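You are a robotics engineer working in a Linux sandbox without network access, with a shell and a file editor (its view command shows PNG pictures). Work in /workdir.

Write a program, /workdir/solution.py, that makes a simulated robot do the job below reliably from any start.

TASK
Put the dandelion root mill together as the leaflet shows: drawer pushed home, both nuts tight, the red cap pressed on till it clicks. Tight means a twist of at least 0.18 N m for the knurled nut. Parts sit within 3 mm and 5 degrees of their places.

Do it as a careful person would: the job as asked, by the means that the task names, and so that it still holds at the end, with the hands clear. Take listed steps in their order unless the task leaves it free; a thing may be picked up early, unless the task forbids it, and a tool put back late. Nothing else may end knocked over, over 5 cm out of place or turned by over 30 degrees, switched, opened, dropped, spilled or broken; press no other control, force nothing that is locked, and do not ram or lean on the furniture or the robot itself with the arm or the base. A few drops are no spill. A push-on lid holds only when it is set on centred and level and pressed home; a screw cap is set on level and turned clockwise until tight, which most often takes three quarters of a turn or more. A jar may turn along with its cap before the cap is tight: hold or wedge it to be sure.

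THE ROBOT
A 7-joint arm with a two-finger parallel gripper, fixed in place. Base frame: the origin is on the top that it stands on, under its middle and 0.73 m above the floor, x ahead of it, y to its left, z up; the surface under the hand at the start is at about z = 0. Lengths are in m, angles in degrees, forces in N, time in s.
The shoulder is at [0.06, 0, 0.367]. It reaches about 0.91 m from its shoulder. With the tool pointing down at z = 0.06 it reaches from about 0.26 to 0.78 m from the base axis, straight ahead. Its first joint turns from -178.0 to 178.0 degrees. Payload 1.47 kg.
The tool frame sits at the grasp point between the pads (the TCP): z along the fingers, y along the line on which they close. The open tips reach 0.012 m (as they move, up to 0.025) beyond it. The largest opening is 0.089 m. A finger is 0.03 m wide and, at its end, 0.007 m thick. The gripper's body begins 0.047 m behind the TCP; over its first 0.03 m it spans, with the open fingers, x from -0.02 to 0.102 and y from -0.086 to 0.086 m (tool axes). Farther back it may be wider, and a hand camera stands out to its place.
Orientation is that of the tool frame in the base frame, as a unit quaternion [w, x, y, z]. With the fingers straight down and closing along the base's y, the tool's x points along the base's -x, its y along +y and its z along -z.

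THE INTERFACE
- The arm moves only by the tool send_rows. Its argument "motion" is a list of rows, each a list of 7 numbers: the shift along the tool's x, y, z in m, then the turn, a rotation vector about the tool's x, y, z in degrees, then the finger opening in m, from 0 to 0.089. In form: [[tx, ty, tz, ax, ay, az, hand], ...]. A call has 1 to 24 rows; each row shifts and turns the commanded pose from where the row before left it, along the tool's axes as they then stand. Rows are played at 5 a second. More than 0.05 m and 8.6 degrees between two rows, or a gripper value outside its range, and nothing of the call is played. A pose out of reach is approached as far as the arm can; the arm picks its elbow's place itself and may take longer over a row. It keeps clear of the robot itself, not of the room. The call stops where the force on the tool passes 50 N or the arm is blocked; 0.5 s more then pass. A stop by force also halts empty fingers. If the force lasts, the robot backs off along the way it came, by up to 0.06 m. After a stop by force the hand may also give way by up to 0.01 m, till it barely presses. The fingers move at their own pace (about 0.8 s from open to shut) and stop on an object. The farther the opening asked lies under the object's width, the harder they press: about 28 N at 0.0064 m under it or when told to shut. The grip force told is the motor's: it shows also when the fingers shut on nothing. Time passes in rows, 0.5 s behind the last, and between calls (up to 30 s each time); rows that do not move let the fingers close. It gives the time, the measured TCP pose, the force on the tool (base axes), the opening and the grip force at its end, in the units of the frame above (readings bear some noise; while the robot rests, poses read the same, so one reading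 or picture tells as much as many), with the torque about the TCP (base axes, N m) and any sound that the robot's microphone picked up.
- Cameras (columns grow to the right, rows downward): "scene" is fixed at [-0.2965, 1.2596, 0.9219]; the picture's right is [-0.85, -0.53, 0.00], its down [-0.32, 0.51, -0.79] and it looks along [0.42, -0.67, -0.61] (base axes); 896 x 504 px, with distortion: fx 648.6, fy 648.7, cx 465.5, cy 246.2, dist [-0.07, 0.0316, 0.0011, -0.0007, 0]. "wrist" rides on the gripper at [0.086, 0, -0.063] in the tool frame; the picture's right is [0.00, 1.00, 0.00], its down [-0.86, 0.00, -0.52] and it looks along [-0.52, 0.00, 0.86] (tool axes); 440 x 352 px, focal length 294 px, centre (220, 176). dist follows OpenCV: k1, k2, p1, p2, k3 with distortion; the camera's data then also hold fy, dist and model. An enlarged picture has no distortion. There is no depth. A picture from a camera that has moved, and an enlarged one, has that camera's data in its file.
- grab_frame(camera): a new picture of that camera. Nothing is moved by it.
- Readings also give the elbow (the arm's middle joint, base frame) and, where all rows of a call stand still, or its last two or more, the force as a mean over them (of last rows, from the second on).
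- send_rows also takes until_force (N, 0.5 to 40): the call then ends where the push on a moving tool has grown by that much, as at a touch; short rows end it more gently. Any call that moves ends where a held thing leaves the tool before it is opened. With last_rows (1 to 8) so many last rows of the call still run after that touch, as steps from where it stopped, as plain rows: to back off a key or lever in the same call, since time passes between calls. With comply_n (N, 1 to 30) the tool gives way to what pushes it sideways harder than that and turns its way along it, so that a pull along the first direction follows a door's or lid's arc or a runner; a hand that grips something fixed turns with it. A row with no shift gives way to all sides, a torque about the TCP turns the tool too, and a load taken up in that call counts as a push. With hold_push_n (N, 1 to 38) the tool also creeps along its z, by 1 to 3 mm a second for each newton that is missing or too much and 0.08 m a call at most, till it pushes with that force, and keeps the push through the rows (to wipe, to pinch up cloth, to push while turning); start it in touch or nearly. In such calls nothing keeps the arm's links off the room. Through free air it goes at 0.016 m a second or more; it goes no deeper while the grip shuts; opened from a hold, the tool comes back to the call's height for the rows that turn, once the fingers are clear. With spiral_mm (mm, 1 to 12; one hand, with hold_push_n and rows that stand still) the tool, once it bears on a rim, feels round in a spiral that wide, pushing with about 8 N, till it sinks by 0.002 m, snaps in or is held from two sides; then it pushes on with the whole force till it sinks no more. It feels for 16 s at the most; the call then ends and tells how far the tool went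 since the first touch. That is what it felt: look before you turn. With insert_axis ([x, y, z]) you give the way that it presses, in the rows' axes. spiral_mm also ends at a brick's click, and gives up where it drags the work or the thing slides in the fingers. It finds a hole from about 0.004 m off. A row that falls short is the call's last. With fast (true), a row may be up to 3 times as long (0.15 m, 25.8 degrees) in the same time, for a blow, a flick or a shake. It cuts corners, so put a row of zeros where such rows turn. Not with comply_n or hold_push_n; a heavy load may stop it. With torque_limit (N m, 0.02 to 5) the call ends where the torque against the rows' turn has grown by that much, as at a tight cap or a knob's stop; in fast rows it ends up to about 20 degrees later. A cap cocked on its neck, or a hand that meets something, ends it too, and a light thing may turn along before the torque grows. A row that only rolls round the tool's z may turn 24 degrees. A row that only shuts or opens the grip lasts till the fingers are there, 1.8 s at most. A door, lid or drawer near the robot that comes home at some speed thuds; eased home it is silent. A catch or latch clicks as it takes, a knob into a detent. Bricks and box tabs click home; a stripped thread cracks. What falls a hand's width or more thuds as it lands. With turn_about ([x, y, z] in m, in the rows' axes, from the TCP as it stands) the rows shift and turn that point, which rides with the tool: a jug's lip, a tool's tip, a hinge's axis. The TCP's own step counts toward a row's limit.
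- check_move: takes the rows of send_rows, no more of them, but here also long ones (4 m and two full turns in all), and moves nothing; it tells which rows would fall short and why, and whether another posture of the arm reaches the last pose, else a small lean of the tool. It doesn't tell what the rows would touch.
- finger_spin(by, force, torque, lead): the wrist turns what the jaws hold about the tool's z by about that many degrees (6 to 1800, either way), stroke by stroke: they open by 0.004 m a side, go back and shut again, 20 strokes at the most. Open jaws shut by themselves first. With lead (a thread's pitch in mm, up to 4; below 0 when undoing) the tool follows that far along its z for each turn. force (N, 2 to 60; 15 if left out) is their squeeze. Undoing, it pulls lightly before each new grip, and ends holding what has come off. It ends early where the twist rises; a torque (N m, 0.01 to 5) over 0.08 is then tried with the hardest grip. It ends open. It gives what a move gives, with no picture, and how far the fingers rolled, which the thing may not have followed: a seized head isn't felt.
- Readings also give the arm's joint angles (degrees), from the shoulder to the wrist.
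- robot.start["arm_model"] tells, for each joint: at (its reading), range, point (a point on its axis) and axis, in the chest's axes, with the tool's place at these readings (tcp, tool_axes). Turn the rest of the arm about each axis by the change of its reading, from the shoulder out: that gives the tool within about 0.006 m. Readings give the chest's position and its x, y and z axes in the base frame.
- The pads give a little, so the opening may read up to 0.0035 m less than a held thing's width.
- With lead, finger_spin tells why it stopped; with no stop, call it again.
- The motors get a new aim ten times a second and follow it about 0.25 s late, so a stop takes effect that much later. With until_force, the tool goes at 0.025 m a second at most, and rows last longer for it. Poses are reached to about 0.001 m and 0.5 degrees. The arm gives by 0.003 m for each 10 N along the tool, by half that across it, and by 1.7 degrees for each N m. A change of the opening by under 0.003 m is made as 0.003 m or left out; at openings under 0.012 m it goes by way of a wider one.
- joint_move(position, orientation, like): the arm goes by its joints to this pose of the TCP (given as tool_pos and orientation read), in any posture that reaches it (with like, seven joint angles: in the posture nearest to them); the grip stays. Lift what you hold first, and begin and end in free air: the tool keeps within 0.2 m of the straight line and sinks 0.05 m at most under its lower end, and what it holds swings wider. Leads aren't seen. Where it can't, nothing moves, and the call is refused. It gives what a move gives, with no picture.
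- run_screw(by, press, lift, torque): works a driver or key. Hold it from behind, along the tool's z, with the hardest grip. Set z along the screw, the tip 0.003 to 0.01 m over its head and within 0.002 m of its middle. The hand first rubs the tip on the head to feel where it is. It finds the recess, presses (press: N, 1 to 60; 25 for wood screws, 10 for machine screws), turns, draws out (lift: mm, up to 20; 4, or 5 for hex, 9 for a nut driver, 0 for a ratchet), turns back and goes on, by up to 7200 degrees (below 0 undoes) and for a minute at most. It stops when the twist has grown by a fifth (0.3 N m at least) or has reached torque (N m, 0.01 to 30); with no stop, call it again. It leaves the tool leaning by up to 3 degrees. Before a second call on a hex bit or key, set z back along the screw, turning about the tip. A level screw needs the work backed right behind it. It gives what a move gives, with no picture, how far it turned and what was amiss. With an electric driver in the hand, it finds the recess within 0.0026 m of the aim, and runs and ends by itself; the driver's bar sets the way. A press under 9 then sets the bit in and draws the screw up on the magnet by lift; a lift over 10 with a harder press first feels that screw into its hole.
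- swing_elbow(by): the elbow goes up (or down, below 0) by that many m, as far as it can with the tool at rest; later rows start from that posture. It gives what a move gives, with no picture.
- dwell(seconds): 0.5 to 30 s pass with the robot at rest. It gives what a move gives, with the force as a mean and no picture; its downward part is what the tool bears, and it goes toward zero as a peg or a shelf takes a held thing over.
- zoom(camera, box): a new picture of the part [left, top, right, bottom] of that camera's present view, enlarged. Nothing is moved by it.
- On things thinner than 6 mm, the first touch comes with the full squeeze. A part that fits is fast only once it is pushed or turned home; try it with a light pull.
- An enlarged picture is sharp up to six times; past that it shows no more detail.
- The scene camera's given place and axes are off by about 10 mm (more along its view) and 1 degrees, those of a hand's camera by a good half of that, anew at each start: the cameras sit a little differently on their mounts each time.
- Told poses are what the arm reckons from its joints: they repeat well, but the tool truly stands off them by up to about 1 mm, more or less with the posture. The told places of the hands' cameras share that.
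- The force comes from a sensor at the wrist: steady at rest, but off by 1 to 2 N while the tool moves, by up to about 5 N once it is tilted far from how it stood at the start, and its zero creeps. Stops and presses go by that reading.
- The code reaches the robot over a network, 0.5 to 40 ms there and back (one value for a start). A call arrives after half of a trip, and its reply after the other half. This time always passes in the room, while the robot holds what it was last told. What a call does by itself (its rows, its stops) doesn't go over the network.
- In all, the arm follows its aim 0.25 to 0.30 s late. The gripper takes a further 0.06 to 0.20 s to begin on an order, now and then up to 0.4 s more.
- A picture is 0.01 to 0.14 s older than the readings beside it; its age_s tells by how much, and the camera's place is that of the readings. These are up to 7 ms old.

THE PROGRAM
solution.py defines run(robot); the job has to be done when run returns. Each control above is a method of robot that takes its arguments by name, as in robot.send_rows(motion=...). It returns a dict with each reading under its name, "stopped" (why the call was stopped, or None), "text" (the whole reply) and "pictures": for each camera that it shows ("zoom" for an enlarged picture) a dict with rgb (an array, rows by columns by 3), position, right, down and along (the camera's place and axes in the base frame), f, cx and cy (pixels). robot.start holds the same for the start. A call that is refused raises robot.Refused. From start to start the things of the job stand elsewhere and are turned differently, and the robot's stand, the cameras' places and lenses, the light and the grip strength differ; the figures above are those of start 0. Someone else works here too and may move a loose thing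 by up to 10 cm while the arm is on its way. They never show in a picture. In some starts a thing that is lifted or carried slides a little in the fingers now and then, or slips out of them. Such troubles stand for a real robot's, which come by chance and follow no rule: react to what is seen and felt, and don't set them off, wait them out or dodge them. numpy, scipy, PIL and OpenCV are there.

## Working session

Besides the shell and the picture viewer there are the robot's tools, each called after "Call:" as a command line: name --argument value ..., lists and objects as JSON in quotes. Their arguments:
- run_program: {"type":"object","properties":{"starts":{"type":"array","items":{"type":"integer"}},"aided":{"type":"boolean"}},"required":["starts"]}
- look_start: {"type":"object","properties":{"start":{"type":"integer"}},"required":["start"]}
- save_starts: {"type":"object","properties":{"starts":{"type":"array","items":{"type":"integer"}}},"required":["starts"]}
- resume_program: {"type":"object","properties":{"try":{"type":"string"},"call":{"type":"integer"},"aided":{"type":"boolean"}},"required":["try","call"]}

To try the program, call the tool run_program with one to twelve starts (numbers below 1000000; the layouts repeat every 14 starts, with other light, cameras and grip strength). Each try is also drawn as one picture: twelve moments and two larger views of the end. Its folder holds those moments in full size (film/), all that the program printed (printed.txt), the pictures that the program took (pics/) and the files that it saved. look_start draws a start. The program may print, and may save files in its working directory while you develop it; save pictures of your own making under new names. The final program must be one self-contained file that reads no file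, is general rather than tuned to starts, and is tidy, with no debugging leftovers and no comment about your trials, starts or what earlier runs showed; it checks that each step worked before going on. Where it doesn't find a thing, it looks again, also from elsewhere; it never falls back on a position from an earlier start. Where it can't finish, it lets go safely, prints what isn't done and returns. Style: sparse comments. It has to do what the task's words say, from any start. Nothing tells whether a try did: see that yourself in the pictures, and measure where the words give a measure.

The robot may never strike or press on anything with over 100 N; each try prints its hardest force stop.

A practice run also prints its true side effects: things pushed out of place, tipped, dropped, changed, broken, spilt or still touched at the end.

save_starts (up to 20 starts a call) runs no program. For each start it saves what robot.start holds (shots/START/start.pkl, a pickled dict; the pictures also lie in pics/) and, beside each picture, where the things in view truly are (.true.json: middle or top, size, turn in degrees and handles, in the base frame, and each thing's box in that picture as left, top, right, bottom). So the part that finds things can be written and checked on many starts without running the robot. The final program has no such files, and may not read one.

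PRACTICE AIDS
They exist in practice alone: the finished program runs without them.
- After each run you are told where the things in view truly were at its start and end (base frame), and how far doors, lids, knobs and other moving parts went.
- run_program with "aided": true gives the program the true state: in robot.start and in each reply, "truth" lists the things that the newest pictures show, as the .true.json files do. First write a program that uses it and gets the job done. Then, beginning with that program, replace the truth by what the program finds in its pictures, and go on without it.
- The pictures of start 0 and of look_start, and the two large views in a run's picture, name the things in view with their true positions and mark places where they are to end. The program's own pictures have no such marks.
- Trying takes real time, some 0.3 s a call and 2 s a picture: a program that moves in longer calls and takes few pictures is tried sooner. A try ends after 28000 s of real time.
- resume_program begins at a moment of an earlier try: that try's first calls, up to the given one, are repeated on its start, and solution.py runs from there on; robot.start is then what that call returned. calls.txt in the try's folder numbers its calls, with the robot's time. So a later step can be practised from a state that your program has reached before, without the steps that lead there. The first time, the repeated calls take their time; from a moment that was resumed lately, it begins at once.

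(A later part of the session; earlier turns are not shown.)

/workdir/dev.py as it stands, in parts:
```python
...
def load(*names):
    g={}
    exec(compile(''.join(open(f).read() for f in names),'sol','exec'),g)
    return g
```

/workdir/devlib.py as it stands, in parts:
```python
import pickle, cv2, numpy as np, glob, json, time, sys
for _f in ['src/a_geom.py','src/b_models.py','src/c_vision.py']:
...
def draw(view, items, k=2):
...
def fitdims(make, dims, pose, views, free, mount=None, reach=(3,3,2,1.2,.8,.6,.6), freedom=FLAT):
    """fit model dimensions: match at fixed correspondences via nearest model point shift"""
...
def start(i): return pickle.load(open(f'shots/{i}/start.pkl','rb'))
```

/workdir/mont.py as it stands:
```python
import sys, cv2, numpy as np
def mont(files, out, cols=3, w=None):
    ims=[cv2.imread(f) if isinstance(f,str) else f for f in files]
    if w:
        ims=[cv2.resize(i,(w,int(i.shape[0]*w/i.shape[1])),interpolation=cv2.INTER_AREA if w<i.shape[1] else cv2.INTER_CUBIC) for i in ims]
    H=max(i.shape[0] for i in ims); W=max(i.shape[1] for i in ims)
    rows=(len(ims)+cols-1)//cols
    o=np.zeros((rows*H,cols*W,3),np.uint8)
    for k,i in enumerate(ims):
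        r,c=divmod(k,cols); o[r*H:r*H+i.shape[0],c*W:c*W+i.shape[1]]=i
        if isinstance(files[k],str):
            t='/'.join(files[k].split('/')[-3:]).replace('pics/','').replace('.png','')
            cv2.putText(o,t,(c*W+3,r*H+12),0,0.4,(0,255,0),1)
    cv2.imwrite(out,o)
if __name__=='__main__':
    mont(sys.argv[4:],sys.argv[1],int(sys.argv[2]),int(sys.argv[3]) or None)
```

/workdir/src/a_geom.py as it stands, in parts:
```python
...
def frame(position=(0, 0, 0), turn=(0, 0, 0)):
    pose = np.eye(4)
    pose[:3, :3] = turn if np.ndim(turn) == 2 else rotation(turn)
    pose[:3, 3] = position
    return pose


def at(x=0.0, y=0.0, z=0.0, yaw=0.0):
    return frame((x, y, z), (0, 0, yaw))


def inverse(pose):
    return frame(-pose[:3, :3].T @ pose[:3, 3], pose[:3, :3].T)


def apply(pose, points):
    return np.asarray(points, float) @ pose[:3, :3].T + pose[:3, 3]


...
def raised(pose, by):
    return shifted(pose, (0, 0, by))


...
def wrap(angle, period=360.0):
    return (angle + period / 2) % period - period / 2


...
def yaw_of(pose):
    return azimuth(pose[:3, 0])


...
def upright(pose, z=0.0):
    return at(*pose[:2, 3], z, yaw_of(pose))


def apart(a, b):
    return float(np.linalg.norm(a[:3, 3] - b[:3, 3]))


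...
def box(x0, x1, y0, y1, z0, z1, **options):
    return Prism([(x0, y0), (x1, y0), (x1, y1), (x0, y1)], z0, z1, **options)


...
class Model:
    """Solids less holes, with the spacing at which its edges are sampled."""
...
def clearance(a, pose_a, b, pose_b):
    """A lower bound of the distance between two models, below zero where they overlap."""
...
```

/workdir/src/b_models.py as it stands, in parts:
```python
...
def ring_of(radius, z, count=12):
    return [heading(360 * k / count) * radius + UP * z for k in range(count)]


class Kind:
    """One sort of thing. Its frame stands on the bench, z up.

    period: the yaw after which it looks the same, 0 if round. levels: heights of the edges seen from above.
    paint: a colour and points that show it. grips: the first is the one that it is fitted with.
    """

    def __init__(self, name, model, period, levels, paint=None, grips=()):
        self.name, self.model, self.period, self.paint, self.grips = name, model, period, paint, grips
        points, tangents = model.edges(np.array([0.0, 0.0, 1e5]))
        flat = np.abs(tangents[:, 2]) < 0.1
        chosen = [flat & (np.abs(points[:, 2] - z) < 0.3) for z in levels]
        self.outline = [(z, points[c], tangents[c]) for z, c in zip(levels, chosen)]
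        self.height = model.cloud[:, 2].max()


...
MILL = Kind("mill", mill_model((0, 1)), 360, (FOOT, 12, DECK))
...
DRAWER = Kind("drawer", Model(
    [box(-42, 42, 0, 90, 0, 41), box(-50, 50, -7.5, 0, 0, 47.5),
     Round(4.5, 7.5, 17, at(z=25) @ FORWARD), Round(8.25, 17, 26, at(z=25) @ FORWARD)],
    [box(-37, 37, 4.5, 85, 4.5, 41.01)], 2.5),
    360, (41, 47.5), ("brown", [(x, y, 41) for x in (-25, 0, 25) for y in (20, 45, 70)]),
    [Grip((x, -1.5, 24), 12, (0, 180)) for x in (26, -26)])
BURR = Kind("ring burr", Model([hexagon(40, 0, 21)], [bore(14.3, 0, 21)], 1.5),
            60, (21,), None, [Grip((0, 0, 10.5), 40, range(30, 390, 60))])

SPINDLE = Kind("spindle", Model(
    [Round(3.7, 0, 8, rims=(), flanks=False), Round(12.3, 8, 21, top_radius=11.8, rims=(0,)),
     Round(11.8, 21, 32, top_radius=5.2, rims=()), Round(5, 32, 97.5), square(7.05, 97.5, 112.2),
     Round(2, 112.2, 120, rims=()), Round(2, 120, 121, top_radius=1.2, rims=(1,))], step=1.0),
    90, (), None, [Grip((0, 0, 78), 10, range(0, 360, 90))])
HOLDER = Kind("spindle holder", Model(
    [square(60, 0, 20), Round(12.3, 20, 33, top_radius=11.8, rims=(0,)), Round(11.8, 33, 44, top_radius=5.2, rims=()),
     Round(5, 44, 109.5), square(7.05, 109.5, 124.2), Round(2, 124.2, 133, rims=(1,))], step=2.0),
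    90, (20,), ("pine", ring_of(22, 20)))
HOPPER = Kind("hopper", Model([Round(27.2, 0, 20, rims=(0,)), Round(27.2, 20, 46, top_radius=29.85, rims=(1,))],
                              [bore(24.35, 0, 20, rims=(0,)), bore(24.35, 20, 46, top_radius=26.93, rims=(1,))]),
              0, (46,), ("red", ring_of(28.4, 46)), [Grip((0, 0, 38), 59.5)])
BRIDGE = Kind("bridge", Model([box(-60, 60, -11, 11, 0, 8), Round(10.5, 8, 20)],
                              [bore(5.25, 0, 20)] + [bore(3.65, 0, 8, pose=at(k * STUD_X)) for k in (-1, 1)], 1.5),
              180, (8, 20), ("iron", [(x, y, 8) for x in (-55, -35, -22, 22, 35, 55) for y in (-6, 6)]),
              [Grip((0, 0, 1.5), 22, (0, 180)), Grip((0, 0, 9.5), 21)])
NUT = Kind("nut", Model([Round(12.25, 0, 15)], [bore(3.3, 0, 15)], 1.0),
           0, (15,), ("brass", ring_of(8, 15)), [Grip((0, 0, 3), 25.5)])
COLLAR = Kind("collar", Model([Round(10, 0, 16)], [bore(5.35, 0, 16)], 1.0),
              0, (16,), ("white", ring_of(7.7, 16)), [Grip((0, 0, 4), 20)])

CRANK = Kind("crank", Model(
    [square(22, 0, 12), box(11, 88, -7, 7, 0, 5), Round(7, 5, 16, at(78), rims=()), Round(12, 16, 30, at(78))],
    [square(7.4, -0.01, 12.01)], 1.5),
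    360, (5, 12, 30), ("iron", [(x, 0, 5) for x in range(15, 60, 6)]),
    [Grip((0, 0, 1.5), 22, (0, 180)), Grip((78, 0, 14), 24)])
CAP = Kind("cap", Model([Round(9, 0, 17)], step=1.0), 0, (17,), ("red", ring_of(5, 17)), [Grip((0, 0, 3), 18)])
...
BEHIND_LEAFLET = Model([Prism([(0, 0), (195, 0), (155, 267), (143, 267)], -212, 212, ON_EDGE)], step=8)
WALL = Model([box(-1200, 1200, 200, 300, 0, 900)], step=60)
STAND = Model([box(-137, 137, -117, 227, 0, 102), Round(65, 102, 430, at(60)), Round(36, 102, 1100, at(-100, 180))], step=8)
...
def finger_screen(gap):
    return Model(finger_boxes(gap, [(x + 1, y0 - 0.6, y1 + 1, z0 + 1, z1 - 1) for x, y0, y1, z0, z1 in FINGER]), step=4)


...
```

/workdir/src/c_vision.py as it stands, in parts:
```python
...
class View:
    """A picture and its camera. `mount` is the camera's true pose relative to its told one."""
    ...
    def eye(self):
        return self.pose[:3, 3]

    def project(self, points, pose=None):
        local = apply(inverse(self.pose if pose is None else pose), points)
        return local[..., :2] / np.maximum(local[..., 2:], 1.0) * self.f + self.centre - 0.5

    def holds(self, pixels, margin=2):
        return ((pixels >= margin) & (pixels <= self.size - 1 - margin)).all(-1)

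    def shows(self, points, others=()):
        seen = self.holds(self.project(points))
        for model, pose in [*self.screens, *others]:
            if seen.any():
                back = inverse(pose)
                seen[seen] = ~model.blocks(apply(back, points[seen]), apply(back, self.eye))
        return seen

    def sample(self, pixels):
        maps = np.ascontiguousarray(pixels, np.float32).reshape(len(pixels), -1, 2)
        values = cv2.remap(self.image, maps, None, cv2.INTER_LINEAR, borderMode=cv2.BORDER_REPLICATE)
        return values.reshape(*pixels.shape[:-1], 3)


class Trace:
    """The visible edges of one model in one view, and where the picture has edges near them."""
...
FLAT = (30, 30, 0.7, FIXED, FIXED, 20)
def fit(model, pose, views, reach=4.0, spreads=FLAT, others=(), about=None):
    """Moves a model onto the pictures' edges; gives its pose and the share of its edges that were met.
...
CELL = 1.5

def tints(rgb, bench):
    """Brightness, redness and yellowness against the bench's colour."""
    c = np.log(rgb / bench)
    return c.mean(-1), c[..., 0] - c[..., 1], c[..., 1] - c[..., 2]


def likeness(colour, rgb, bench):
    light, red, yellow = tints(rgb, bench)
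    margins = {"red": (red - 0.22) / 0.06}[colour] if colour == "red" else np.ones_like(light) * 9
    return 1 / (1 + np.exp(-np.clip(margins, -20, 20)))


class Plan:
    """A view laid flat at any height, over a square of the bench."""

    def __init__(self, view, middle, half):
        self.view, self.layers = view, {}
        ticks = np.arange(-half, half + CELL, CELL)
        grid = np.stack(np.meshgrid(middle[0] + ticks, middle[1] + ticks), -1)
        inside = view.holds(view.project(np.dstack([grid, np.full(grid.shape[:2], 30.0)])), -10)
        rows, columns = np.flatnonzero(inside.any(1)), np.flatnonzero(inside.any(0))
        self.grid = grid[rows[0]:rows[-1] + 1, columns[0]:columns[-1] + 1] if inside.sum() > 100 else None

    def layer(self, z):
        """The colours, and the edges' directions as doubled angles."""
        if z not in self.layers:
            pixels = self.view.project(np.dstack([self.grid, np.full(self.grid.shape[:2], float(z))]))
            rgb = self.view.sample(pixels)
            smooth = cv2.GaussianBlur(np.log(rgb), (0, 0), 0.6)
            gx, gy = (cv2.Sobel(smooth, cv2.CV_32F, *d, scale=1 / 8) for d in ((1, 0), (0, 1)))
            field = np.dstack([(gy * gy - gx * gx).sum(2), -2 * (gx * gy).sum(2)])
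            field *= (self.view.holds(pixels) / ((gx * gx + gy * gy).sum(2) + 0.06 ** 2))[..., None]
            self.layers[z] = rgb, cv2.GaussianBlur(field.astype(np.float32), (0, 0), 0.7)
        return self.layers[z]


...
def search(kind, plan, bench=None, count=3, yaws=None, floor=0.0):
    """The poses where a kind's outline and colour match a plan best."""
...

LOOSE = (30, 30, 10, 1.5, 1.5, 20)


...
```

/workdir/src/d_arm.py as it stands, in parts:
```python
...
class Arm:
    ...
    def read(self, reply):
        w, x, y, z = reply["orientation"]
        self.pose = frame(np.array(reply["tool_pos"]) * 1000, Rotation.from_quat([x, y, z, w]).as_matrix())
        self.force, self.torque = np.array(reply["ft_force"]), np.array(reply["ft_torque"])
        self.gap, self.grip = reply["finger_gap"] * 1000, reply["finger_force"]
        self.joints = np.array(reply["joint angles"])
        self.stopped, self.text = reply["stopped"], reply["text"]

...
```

```bash
cd /workdir && cat >> devlib.py <<'EOF'

NAMES={'grounds drawer':DRAWER,'ring burr':BURR,'burr spindle':SPINDLE,'mill hopper':HOPPER,'bearing bridge':BRIDGE,'spacer collar':COLLAR,'mill crank':CRANK,'knurled nut':NUT,'spindle cap':CAP}
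def truth(i):
    out=[]
    for t in json.load(open(f'/workdir/shots/{i}/pics/000_scene.true.json'))['things']:
        k=NAMES.get(t['name'])
        if k is None: continue
        p=at(t['centre'][0]*1000,t['centre'][1]*1000,0,t['yaw'])
        if k is DRAWER: p=p@at(0,-32)
        if k is CRANK: p=p@at(-39.5,0)
        if k is SPINDLE: k=HOLDER
        out.append((k,p))
    return out
def surveys():
    for d in sorted(glob.glob('/workdir/runs/00[89]_start*'))+['/workdir/runs/007_start0']:
        i=int(d.split('start')[1]); L=pickle.load(open(d+'/log.pkl','rb')); n=L.get('n',4)
        vs=[View(l['pic'],L['mount'],[(finger_screen(round(l['gap'])),l['pose'])]) for l in L['log']]
        yield i,L,vs[:n],vs[n:n+5]
EOF
cat > tmp/col.py <<'EOF'
from devlib import *
S={}
for i,L,cal,vs in surveys():
    T=truth(i)
    for v in vs+cal:
        bench=np.median(v.image[:250].reshape(-1,3),0)
        S.setdefault('bench',[]).append(np.array(tints(v.image[:250:20,::20].reshape(-1,3),bench)).T)
        S.setdefault('abs',[]).append(bench[None])
        for k,p in T+[(MILL,L['mill'])]:
            pts=np.array(k.paint[1],float) if k.paint else np.array(ring_of(17,21)) if k is BURR else np.array(ring_of(35,82))
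            w=apply(p,pts); ok=v.shows(w,[(MILL.model,L['mill'])] if k is not MILL else [])
            if ok.mean()<0.9: continue
            c=v.sample(v.project(w)[None])[0]
            S.setdefault(k.name,[]).append(np.median(np.array(tints(c,bench)).T,0)[None])
for k,v in S.items():
    v=np.vstack(v); print(f'{k:15s}',len(v),*[np.percentile(v[:,j],[1,10,50,90,99]) for j in range(3)])
EOF
./py tmp/col.py
```

```text
bench           40040 [-1.05 -0.4  -0.    0.18  0.59] [-0.11 -0.07 -0.01  0.05  0.22] [-0.15 -0.11  0.    0.05  0.13]
abs             140 [118.53 137.82 164.01 194.32 229.7 ] [108.72 124.38 149.19 175.4  204.5 ] [ 93.03 109.85 127.53 149.88 173.86]
hopper          63 [-0.4  -0.32 -0.15  0.11  0.25] [0.14 0.18 0.31 0.42 0.48] [-0.11 -0.1  -0.04 -0.01  0.02]
collar          76 [0.09 0.28 0.46 0.62 0.67] [-0.14 -0.12 -0.08 -0.05 -0.02] [-0.17 -0.14 -0.08 -0.04 -0.01]
nut             134 [-0.45 -0.15  0.35  0.64  0.75] [-0.14 -0.11 -0.02  0.17  0.25] [-0.17 -0.07  0.41  0.63  0.68]
cap             67 [-0.4  -0.28 -0.1   0.1   0.26] [0.07 0.2  0.36 0.47 0.56] [-0.11 -0.1  -0.08 -0.02  0.02]
spindle holder  78 [-0.21 -0.15 -0.02  0.09  0.13] [0.01 0.03 0.04 0.05 0.08] [0.06 0.07 0.07 0.13 0.15]
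bridge          35 [-0.45 -0.41 -0.3  -0.03  0.09] [-0.09 -0.08 -0.07 -0.04 -0.03] [-0.15 -0.14 -0.14 -0.06 -0.05]
mill            88 [-0.32 -0.3  -0.23 -0.04 -0.  ] [-0.11 -0.09 -0.08 -0.06 -0.04] [-0.14 -0.14 -0.14 -0.07 -0.05]
crank           51 [-0.52 -0.47 -0.27 -0.15 -0.07] [-0.09 -0.09 -0.07 -0.04 -0.01] [-0.14 -0.14 -0.13 -0.07  0.  ]
ring burr       48 [0.12 0.29 0.54 0.71 0.85] [-0.15 -0.13 -0.08 -0.06  0.  ] [-0.19 -0.18 -0.15 -0.11 -0.02]
drawer          40 [-0.85 -0.78 -0.63 -0.48 -0.42] [0.05 0.05 0.08 0.12 0.15] [-0.02 -0.02  0.02  0.05  0.08]
```

```bash
cd /workdir && python3 - <<'EOF'
p='/workdir/src/c_vision.py'; s=open(p).read()
old=s[s.index('def tints('):s.index('class Plan:')]
new='''def likeness(colour, rgb, bench):
    """How well colours suit a named one, from 0 to 1. They are judged against the bench's, whatever the light."""
    c = np.log(rgb / bench)
    light, red, yellow = c.mean(-1), c[..., 0] - c[..., 1], c[..., 1] - c[..., 2]
    margin = {
        "red": lambda: np.minimum((red - 0.12) / 0.04, (0.1 - yellow) / 0.04),
        "brown": lambda: np.minimum((-0.2 - light) / 0.08, (red - 0.01) / 0.02),
        "pine": lambda: np.minimum((red + yellow - 0.03) / 0.03, (light + 0.45) / 0.08),
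        "iron": lambda: np.minimum((-0.06 - red - yellow) / 0.03, (0.2 - light) / 0.08),
        "pale": lambda: np.minimum((-0.03 - red - yellow) / 0.03, (light + 0.05) / 0.1),
        "brass": lambda: np.maximum((yellow - 0.17) / 0.05, (light - 0.35) / 0.08),
    }[colour]()
    return 1 / (1 + np.exp(-np.clip(margin, -20, 20)))


'''
s=s.replace(old,new)
s=s.replace('''LOOSE = (30, 30, 10, 1.5, 1.5, 20)
''','''def rate(kind, pose, view, bench, others):
    """Fits a guess in one view; gives its merit and pose. The merit is None where the view doesn't show enough of it."""
    others = [(model, place) for model, place in others if place is not None]
    trace = Trace(view, kind.model, pose, others)
    if trace.share < 0.6:
        return None, pose
    pose, share = fit(kind.model, pose, [view], 3, FLAT, others)
    spots = apply(pose, kind.paint[1])
    spots = spots[view.shows(spots, others)]
    painted = likeness(kind.paint[0], view.sample(view.project(spots)), bench).mean() if len(spots) else 0.5
    return share * (0.4 + 0.6 * painted), pose


def sightings_of(kind, plans, bench, others):
    """The places where a kind may stand, best first, each with its mean merit in the views that show it."""
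    found = []
    for plan in plans:
        for guess in search(kind, plan, bench):
            if any(apart(guess, pose) < 6 and merit > 0.5 for merit, pose in found):
                continue
            if any(clearance(kind.model, raised(guess, 1), *other) < -3 for other in others):
                continue
            merit, guess = rate(kind, guess, plan.view, bench, others)
            if merit and merit > 0.3:
                rated = [rate(kind, guess, p.view, bench, others) for p in plans if p is not plan]
                merits = [merit] + [m for m, pose in rated if m is not None]
                found.append((float(np.mean(merits)), guess))
    return sorted(found, key=lambda f: -f[0])


LOOSE = (30, 30, 10, 1.5, 1.5, 20)
''')
open(p,'w').write(s)
p='/workdir/src/b_models.py'; s=open(p).read()
s=s.replace('60, (21,), None, [Grip','60, (21,), ("pale", ring_of(17, 21)), [Grip').replace('("white", ring_of','("pale", ring_of')
open(p,'w').write(s)
EOF
cat > tmp/det.py <<'EOF'
from devlib import *
from multiprocessing import Pool
def one(a):
    i,L,cal,vs=a
    T=truth(i); t0=time.time()
    bench=np.median([np.median(v.image[:250].reshape(-1,3),0) for v in vs],0)
    others=[(STAND,np.eye(4)),(BEHIND_LEAFLET,upright(L['leaflet'])),(WALL,upright(L['leaflet'])),(MILL.model,L['mill'])]
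    plans=[Plan(v,v.eye,420) for v in vs]
    out=f'{i:2d} '
    for k in (DRAWER,HOLDER,HOPPER,BRIDGE,CRANK,BURR,NUT,COLLAR,CAP):
        f=sightings_of(k,plans,bench,others)
        good=[];bad=[0]
        for kk,p in T:
            if kk is k:
                m=[(mm,apart(p,q)) for mm,q in f if apart(p,q)<8 and (not k.period or abs(wrap(yaw_of(p)-yaw_of(q),k.period))<8)]
                good.append(max(m,default=(0,0)))
        for mm,q in f:
            if not any(kk is k and apart(p,q)<8 and (not k.period or abs(wrap(yaw_of(p)-yaw_of(q),k.period))<8) for kk,p in T): bad.append(mm)
        out+=f'|{k.name[-6:]} '+','.join(f'{g[0]*100:.0f}({g[1]:.0f})' for g in good)+f'/{max(bad)*100:.0f}'
        others+= [(k.model,p) for kk,p in T if kk is k]
    return out+f' {time.time()-t0:.0f}s'
if __name__=='__main__':
    for o in map(one,surveys()): print(o,flush=True)
EOF
./py tmp/det.py
```

```text
 1 |drawer 0(0)/37|holder 68(1)/32|hopper 79(1)/21|bridge 79(1)/0|crank 72(1)/45|g burr 79(1)/0|nut 66(1),76(0)/49|collar 98(1)/0|cap 75(1)/28 43s
 2 |drawer 61(1)/44|holder 67(2)/37|hopper 55(1)/17|bridge 66(2)/0|crank 66(2)/37|g burr 51(2)/0|nut 78(2),57(1)/0|collar 63(1)/0|cap 69(1)/34 51s
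 4 |drawer 68(2)/53|holder 66(1)/35|hopper 83(0)/28|bridge 82(2)/0|crank 72(1)/50|g burr 71(1)/0|nut 73(1),80(1)/46|collar 81(1)/0|cap 73(2)/31 59s
 5 |drawer 61(1)/49|holder 71(1)/36|hopper 82(1)/19|bridge 72(2)/0|crank 69(1)/40|g burr 78(2)/0|nut 70(1),68(1)/41|collar 89(1)/25|cap 67(1)/32 46s
 6 |drawer 58(1)/47|holder 58(1)/27|hopper 77(4)/0|bridge 62(2)/0|crank 69(3)/33|g burr 73(2)/0|nut 54(2),74(2)/36|collar 54(4)/30|cap 76(2)/33 47s
 7 |drawer 0(0)/30|holder 58(1)/0|hopper 57(3)/0|bridge 58(0)/0|crank 65(2)/40|g burr 52(1)/0|nut 41(2),66(1)/32|collar 60(2)/0|cap 93(1)/29 47s
 8 |drawer 63(1)/50|holder 65(3)/51|hopper 79(1)/22|bridge 78(2)/0|crank 71(2)/57|g burr 77(3)/0|nut 58(2),81(3)/31|collar 88(2)/26|cap 79(3)/34 56s
10 |drawer 56(2)/45|holder 59(2)/38|hopper 72(1)/0|bridge 66(2)/0|crank 49(1)/49|g burr 58(3)/0|nut 63(2),41(2)/0|collar 69(1)/0|cap 72(1)/26 54s
11 |drawer 0(0)/47|holder 58(1)/43|hopper 87(3)/50|bridge 81(2)/0|crank 68(1)/45|g burr 78(2)/0|nut 90(2),80(1)/39|collar 83(2)/0|cap 78(1)/32 57s
12 |drawer 66(3)/55|holder 63(1)/39|hopper 76(1)/42|bridge 75(2)/0|crank 67(2)/40|g burr 64(2)/0|nut 78(2),73(2)/44|collar 69(2)/0|cap 61(1)/32 52s
13 |drawer 61(2)/49|holder 60(1)/29|hopper 0(0)/33|bridge 76(2)/0|crank 57(1)/0|g burr 72(0)/0|nut 79(1),71(1)/44|collar 77(1)/0|cap 74(1)/41 56s
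Still running in the background as job /tmp/bash_jobs.1000/6826c9bfcc7e (pid 2016).
```

```bash
cd /workdir && kill -- -$(cat /tmp/bash_jobs.1000/6826c9bfcc7e/pid); cat > tmp/d2.py <<'EOF'
from devlib import *
rows=[]
for i,L,cal,vs in surveys():
    if i in (7,11,13):
        T=truth(i)
        rows.append(np.hstack([draw(v,[(k.model,p) for k,p in T if k in (DRAWER,HOPPER)],0.9) for v in vs[:3]]))
        print(i,[(k.name,apply(inverse(L['mill']),p[:3,3])) for k,p in T if k in (DRAWER,HOPPER)])
cv2.imwrite('tmp/m.png',np.vstack(rows))
EOF
./py tmp/d2.py
```

```text
7 [('drawer', array([-263.92,  -54.72,   -0.49])), ('hopper', array([-171.78,  129.97,   -0.49]))]
11 [('drawer', array([-201.13, -130.35,    0.57])), ('hopper', array([-159.18,   53.62,    0.57]))]
13 [('drawer', array([-211.83, -126.63,    0.16])), ('hopper', array([-314.53,   28.79,    0.16]))]
```

View /workdir/tmp/m.png

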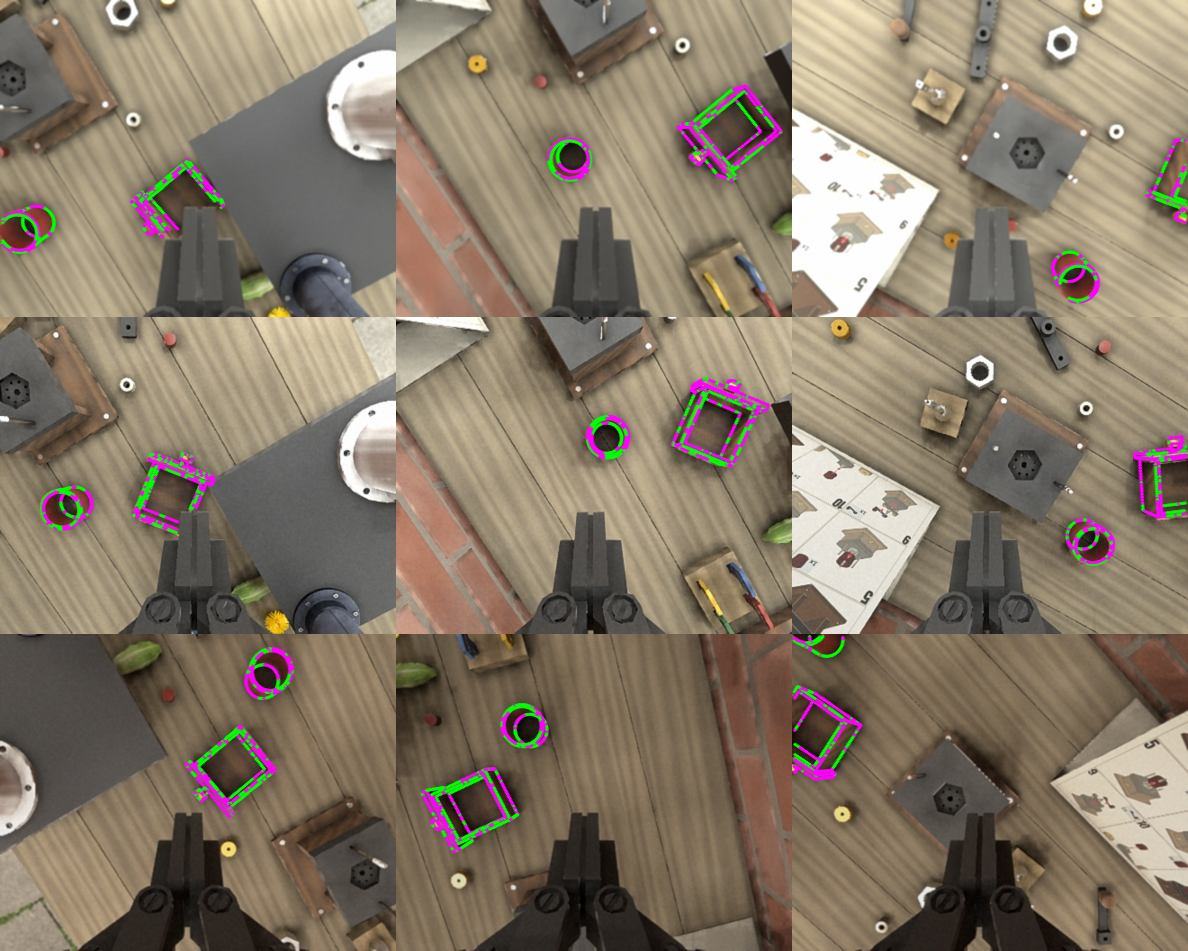

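```bash
cd /workdir && cat > tmp/d3.py <<'EOF'
from devlib import *
ims=[]
for i,L,cal,vs in surveys():
    st=start(i)
    if i in (7,11,13,2,9,12,6):
        print(i,st['chest position'],st['chest axes'][0])
        d,p=fitdims(lambda d:Model([box(d['x0'],d['x1'],d['y0'],d['y1'],d['z0'],d['z1'])],step=4),dict(x0=-135,x1=135,y0=-115,y1=225,z0=70,z1=100),np.eye(4),vs+cal,['x1','y1','z1','z0'],reach=(8,8,5,3,2,2),freedom=[1e-4]*6)
    if i in (11,7):
        v=View(st['pictures']['scene']); c=v.project(np.array([100,200,50.])).astype(int)
        im=draw(v,[],4); ims.append(im[max(0,c[1]-60)*4:][:480,(c[0]-80)*4:][:,:640])
cv2.imwrite('tmp/m.png',np.hstack(ims))
EOF
./py tmp/d3.py
```

```text
2 [0.0003, -0.0001, 0.3668] [1.0, -0.0002, 0.0]
{'x0': -135.0, 'x1': 138.76, 'y0': -115.0, 'y1': 216.62, 'z0': 68.65, 'z1': 101.7} [-0. -0.  0.] [0. 0. 0.]
6 [-0.0, -0.0, 0.3671] [1.0, -0.0004, 0.0]
{'x0': -135.0, 'x1': 137.54, 'y0': -115.0, 'y1': 225.0, 'z0': 58.25, 'z1': 92.96} [ 0.  0. -0.] [-0.  0. -0.]
7 [-0.0001, 0.0, 0.367] [1.0, -0.0002, 0.0]
{'x0': -135.0, 'x1': 138.09, 'y0': -115.0, 'y1': 216.16, 'z0': 68.01, 'z1': 101.23} [-0. -0. -0.] [-0.  0. -0.]
11 [-0.0002, 0.0001, 0.3669] [1.0, -0.0002, 0.0]
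{'x0': -135.0, 'x1': 137.43, 'y0': -115.0, 'y1': 219.27, 'z0': 66.17, 'z1': 101.0} [-0. -0. -0.] [-0. -0. -0.]
12 [-0.0001, -0.0002, 0.367] [1.0, 0.0, 0.0]
{'x0': -135.0, 'x1': 137.63, 'y0': -115.0, 'y1': 216.57, 'z0': 67.45, 'z1': 101.09} [-0. -0. -0.] [-0.  0. -0.]
13 [0.0, -0.0001, 0.3672] [1.0, -0.0002, 0.0]
{'x0': -135.0, 'x1': 137.28, 'y0': -115.0, 'y1': 225.5, 'z0': 67.1, 'z1': 100.6} [ 0. -0. -0.] [0. 0. 0.]
9 [-0.0002, -0.0, 0.3671] [1.0, -0.0002, 0.0]
{'x0': -135.0, 'x1': 136.85, 'y0': -115.0, 'y1': 219.37, 'z0': 67.66, 'z1': 101.64} [-0. -0. -0.] [0. 0. 0.]
```

View /workdir/tmp/m.png

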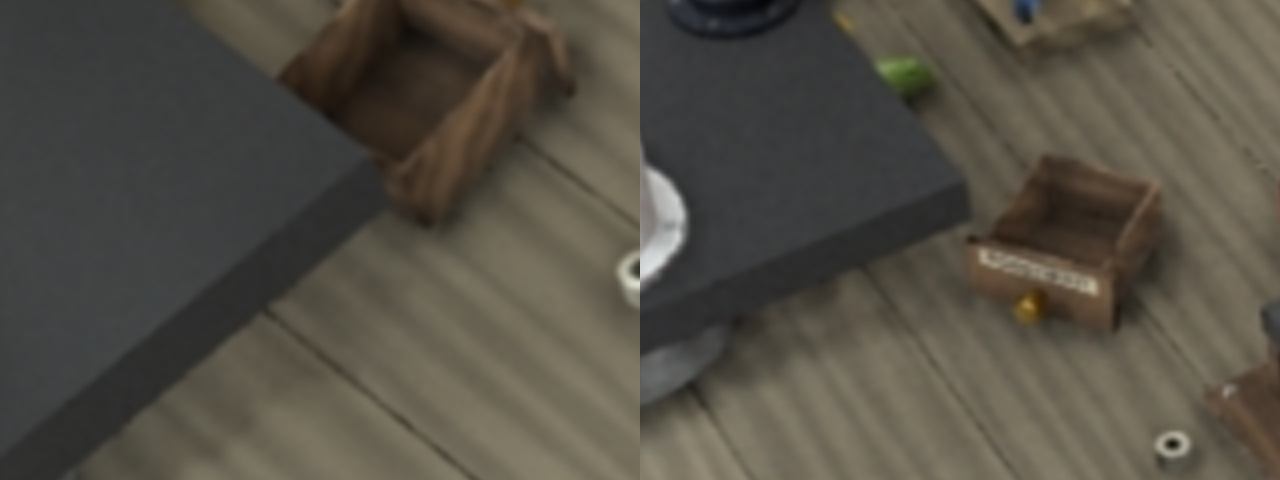

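```bash
cd /workdir && sed -i 's/^STAND = .*/STAND = Model([box(-137, 138, -117, 218, 66, 102), Round(65, 0, 430, at(60)), Round(36, 102, 1100, at(-100, 180))], step=4)/' src/b_models.py && cat > tmp/d4.py <<'EOF'
from devlib import *
import cProfile,pstats
for i,L,cal,vs in surveys():
    if i==13: break
T=truth(i)
bench=np.median([np.median(v.image[:250].reshape(-1,3),0) for v in vs],0)
others=[(STAND,np.eye(4)),(BEHIND_LEAFLET,upright(L['leaflet'])),(WALL,upright(L['leaflet'])),(MILL.model,L['mill'])]
plans=[Plan(v,v.eye,420) for v in vs]
p=[p for k,p in T if k is HOPPER][0]; print(p[:3,3])
for pl in plans[:2]:
    print([g[:2,3] for g in search(HOPPER,pl,bench)],rate(HOPPER,p,pl.view,bench,others)[0])
    print(likeness('red',pl.view.sample(pl.view.project(apply(p,HOPPER.paint[1]))),bench))
pr=cProfile.Profile(); pr.enable()
for k in (DRAWER,HOLDER,HOPPER,BRIDGE,CRANK,BURR,NUT,COLLAR,CAP): sightings_of(k,plans,bench,others)
pr.disable(); pstats.Stats(pr).sort_stats('cumtime').print_stats(18)
EOF
./py tmp/d4.py | cut -c1-150 | grep -v '^$'
```

```text
[105. 402.   0.]
[array([105.07, 404.71]), array([109.57, 392.71]), array([103.57, 382.21])] 0.71708643
[0.93 0.97 0.96 0.95 0.96 0.96 0.96 0.97 0.93 0.97 0.96 0.98]
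[array([105.71, 404.16]), array([117.71, 404.16]), array([108.71, 417.66])] 0.6185287
[0.99 0.98 0.94 0.53 0.76 0.98 0.79 0.93 0.98 0.99 0.98 0.95]
         1536037 function calls in 52.261 seconds
   Ordered by: cumulative time
   List reduced from 172 to 18 due to restriction <18>
   ncalls  tottime  percall  cumtime  percall filename:lineno(function)
        9    0.002    0.000   52.261    5.807 src/c_vision.py:253(sightings_of)
       45    1.135    0.025   49.279    1.095 src/c_vision.py:210(search)
     5640    0.116    0.000   45.566    0.008 src/c_vision.py:202(correlate)
     5640   45.237    0.008   45.237    0.008 {filter2D}
      166    0.002    0.000    2.911    0.018 src/c_vision.py:240(rate)
      342    0.005    0.000    1.989    0.006 src/c_vision.py:53(__init__)
       88    0.005    0.000    1.879    0.021 src/c_vision.py:112(fit)
    85016    1.786    0.000    1.786    0.000 {method 'reduce' of 'numpy.ufunc' objects}
     2243    0.295    0.000    1.674    0.001 src/a_geom.py:185(blocks)
     2345    0.126    0.000    1.567    0.001 src/c_vision.py:189(layer)
      342    0.016    0.000    1.391    0.004 src/a_geom.py:200(edges)
    17298    0.058    0.000    1.374    0.000 src/a_geom.py:179(distance)
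      352    0.001    0.000    1.050    0.003 src/c_vision.py:126(<genexpr>)
    38427    0.272    0.000    0.709    0.000 src/a_geom.py:103(distance)
      430    0.015    0.000    0.659    0.002 src/c_vision.py:36(shows)
   100038    0.611    0.000    0.626    0.000 src/a_geom.py:40(apply)
     6201    0.003    0.000    0.563    0.000 {method 'sum' of 'numpy.ndarray' objects}
```

```bash
cd /workdir && python3 - <<'EOF'
p='/workdir/src/c_vision.py'; s=open(p).read()
old=s[s.index('class Plan:'):s.index('def rate(')]
new='''class Plan:
    """A view laid flat at any height, over a square of the bench."""

    def __init__(self, view, middle, half):
        self.view, self.layers = view, {}
        ticks = np.arange(-half, half + CELL, CELL)
        grid = np.stack(np.meshgrid(middle[0] + ticks, middle[1] + ticks), -1)
        inside = view.holds(view.project(np.dstack([grid, np.full(grid.shape[:2], 30.0)])), -10)
        rows, columns = np.flatnonzero(inside.any(1)), np.flatnonzero(inside.any(0))
        self.grid = grid[rows[0]:rows[-1] + 1, columns[0]:columns[-1] + 1] if inside.sum() > 100 else None

    def layer(self, z, skip):
        """The colours, and the edges' directions as doubled angles, at every skip-th cell."""
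        if (z, skip) not in self.layers:
            pixels = self.view.project(np.dstack([self.grid, np.full(self.grid.shape[:2], float(z))]))
            rgb = self.view.sample(pixels)
            smooth = cv2.GaussianBlur(np.log(rgb), (0, 0), 0.6)
            gx, gy = (cv2.Sobel(smooth, cv2.CV_32F, *d, scale=1 / 8) for d in ((1, 0), (0, 1)))
            field = np.dstack([(gy * gy - gx * gx).sum(2), -2 * (gx * gy).sum(2)])
            field *= (self.view.holds(pixels) / ((gx * gx + gy * gy).sum(2) + 0.06 ** 2))[..., None]
            field = cv2.GaussianBlur(field.astype(np.float32), (0, 0), 0.3 + 0.4 * skip)
            self.layers[z, skip] = rgb[::skip, ::skip], field[::skip, ::skip]
        return self.layers[z, skip]


def correlate(image, points, values, skip):
    cells = np.round(points[:, :2] / (CELL * skip)).astype(int)
    half = np.abs(cells).max()
    kernel = np.zeros((2 * half + 1,) * 2, np.float32)
    np.add.at(kernel, (cells[:, 1] + half, cells[:, 0] + half), values)
    return cv2.filter2D(np.asarray(image, np.float32), -1, kernel, borderType=cv2.BORDER_CONSTANT)


def search(kind, plan, bench=None, count=3, yaws=None, floor=0.0):
    """The poses where a kind's outline and colour match a plan best."""
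    if plan.grid is None:
        return []
    skip = 2 if kind.model.radius > 45 else 1
    grid, middle = plan.grid[::skip, ::skip], kind.model.middle * (1, 1, 0)
    if yaws is None:
        yaws = np.arange(0, kind.period, 5 * (3 - skip)) if kind.period else [0]
    total = sum(len(points) for _, points, _ in kind.outline)
    if kind.paint:
        spots = np.array(kind.paint[1], float) - middle
        painted = likeness(kind.paint[0], plan.layer(floor + spots[0, 2], skip)[0], bench)
    best, best_yaw = np.zeros(grid.shape[:2]), np.zeros(grid.shape[:2])
    for yaw in yaws:
        score = 0
        for z, points, tangents in kind.outline:
            field, turned = plan.layer(floor + z, skip)[1], apply(at(yaw=yaw), points - middle)
            doubled = 2 * (np.arctan2(tangents[:, 1], tangents[:, 0]) + np.radians(yaw))
            score += correlate(field[..., 0], turned, np.cos(doubled) / total, skip)
            score += correlate(field[..., 1], turned, np.sin(doubled) / total, skip)
        if kind.paint:
            score *= correlate(painted, apply(at(yaw=yaw), spots), 1 / len(spots), skip)
        best_yaw[score > best] = yaw
        best = np.maximum(best, score)
    poses = []
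    while len(poses) < count and best.max() > 0.06:
        cell = np.unravel_index(best.argmax(), best.shape)
        poses.append(at(*grid[cell], floor, best_yaw[cell]) @ frame(-middle))
        best[np.linalg.norm(grid - grid[cell], axis=2) < 0.6 * kind.model.radius + 6] = 0
    return poses


'''
s=s.replace(old,new)
old=s[s.index('def rate('):s.index('LOOSE = ')]
new='''def rate(kind, pose, view, bench, others):
    """Fits a guess in one view; gives its merit and pose. The merit is None where the view shows too little of it."""
    if Trace(view, kind.model, pose, others).share < 0.6:
        return None, pose
    pose, share = fit(kind.model, pose, [view], 3, FLAT, others)
    spots = apply(pose, kind.paint[1])
    spots = spots[view.shows(spots, others)]
    painted = likeness(kind.paint[0], view.sample(view.project(spots)), bench).mean() if len(spots) else 0.5
    return float(share * (0.4 + 0.6 * painted)), pose


def sightings_of(kind, plans, bench, others):
    """The places where a kind may stand, best first, each with its mean merit in the views that show it."""
    found, middle = [], kind.model.middle * (1, 1, 0)
    turns = [frame(middle, (0, 0, yaw)) @ frame(-middle) for yaw in kind.mistakes]
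    for plan in plans:
        for guess in [g @ turn for g in search(kind, plan, bench) for turn in turns]:
            if any(apart(guess, pose) < 6 and merit > 0.55 for merit, pose in found):
                continue
            if any(clearance(kind.model, raised(guess, 1), *other) < -4 for other in others):
                continue
            merit, guess = rate(kind, guess, plan.view, bench, others)
            if merit and merit > 0.3:
                rated = [rate(kind, guess, p.view, bench, others)[0] for p in plans if p is not plan]
                found.append((float(np.mean([merit] + [m for m in rated if m is not None])), guess))
    return sorted(found, key=lambda f: -f[0])


'''
s=s.replace(old,new)
open(p,'w').write(s)
p='/workdir/src/b_models.py'; s=open(p).read()
s=s.replace('''    paint: a colour and points that show it. grips: the first is the one that it is fitted with.
    """

    def __init__(self, name, model, period, levels, paint=None, grips=()):
        self.name, self.model, self.period, self.paint, self.grips = name, model, period, paint, grips
''','''    paint: a colour and points that show it. grips: the first is the one that it is fitted with.
    mistakes: yaws at which its outline looks nearly the same.
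    """

    def __init__(self, name, model, period, levels, paint=None, grips=(), mistakes=(0,)):
        self.name, self.model, self.period, self.paint, self.grips = name, model, period, paint, grips
        self.mistakes = mistakes
''')
open(p,'w').write(s)
EOF
sed -i 's/for o in map(one,surveys()): print(o,flush=True)/A=list(surveys())\n    for o in map(one,A[int(sys.argv[1])::2]): print(o,flush=True)/' tmp/det.py
sed -i 's/^import pickle, cv2/import cv2; cv2.setNumThreads(1)\nimport pickle, cv2/' devlib.py
(./py tmp/det.py 0 > tmp/o0.txt &  ./py tmp/det.py 1 > tmp/o1.txt; wait; cat tmp/o0.txt tmp/o1.txt)
```

```text
 1 |drawer 0(0)/52|holder 68(1)/0|hopper 79(1)/0|bridge 79(1)/0|crank 72(1)/28|g burr 79(1)/0|nut 66(1),76(0)/49|collar 98(1)/23|cap 75(1)/28 18s
 4 |drawer 68(2)/0|holder 66(1)/0|hopper 83(0)/0|bridge 82(2)/0|crank 72(1)/50|g burr 71(1)/0|nut 73(1),80(1)/46|collar 80(1)/0|cap 73(2)/32 25s
 6 |drawer 58(1)/0|holder 58(1)/0|hopper 77(2)/0|bridge 62(2)/0|crank 68(3)/32|g burr 73(2)/24|nut 59(5),74(2)/36|collar 55(4)/32|cap 76(2)/33 25s
 8 |drawer 63(1)/39|holder 64(3)/0|hopper 64(0)/0|bridge 78(2)/0|crank 70(2)/56|g burr 77(3)/0|nut 58(2),81(3)/36|collar 88(2)/26|cap 79(3)/34 28s
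11 |drawer 56(3)/43|holder 58(1)/31|hopper 88(3)/0|bridge 80(3)/0|crank 69(1)/45|g burr 78(2)/0|nut 90(2),80(1)/50|collar 83(2)/0|cap 78(1)/32 27s
13 |drawer 61(2)/49|holder 59(1)/0|hopper 61(2)/0|bridge 77(2)/0|crank 57(1)/0|g burr 72(0)/0|nut 79(1),71(1)/44|collar 78(1)/0|cap 74(1)/41 24s
 9 |drawer 64(1)/55|holder 71(1)/0|hopper 86(2)/0|bridge 76(2)/0|crank 75(1)/49|g burr 81(1)/0|nut 73(2),87(2)/45|collar 85(2)/0|cap 68(4)/36 25s
 2 |drawer 61(0)/30|holder 67(2)/0|hopper 66(1)/0|bridge 66(2)/0|crank 66(2)/0|g burr 51(2)/0|nut 78(2),57(1)/24|collar 65(1)/0|cap 69(1)/34 24s
 5 |drawer 61(1)/48|holder 72(1)/38|hopper 82(1)/0|bridge 72(2)/0|crank 68(1)/35|g burr 78(2)/0|nut 70(1),68(1)/41|collar 90(1)/31|cap 67(1)/31 19s
 7 |drawer 53(1)/30|holder 58(1)/0|hopper 66(1)/0|bridge 58(0)/0|crank 66(2)/34|g burr 53(2)/0|nut 41(2),66(1)/32|collar 60(2)/0|cap 93(1)/29 26s
10 |drawer 56(2)/0|holder 59(2)/33|hopper 70(0)/0|bridge 66(2)/0|crank 48(1)/48|g burr 58(3)/0|nut 63(2),41(2)/0|collar 69(1)/0|cap 72(1)/0 27s
12 |drawer 66(2)/55|holder 63(1)/35|hopper 79(2)/0|bridge 75(2)/0|crank 66(2)/34|g burr 64(2)/0|nut 78(2),73(2)/44|collar 69(2)/0|cap 61(1)/32 24s
 3 |drawer 63(0)/0|holder 65(1)/0|hopper 56(1)/0|bridge 80(1)/0|crank 59(2)/0|g burr 70(1)/0|nut 70(1),72(1)/54|collar 84(1)/32|cap 79(1)/0 22s
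 0 |drawer 61(0)/22|holder 68(1)/0|hopper 84(2)/0|bridge 79(2)/0|crank 73(1)/0|g burr 76(2)/0|nut 70(4),76(2)/55|collar 88(2)/0|cap 80(2)/38 19s
```

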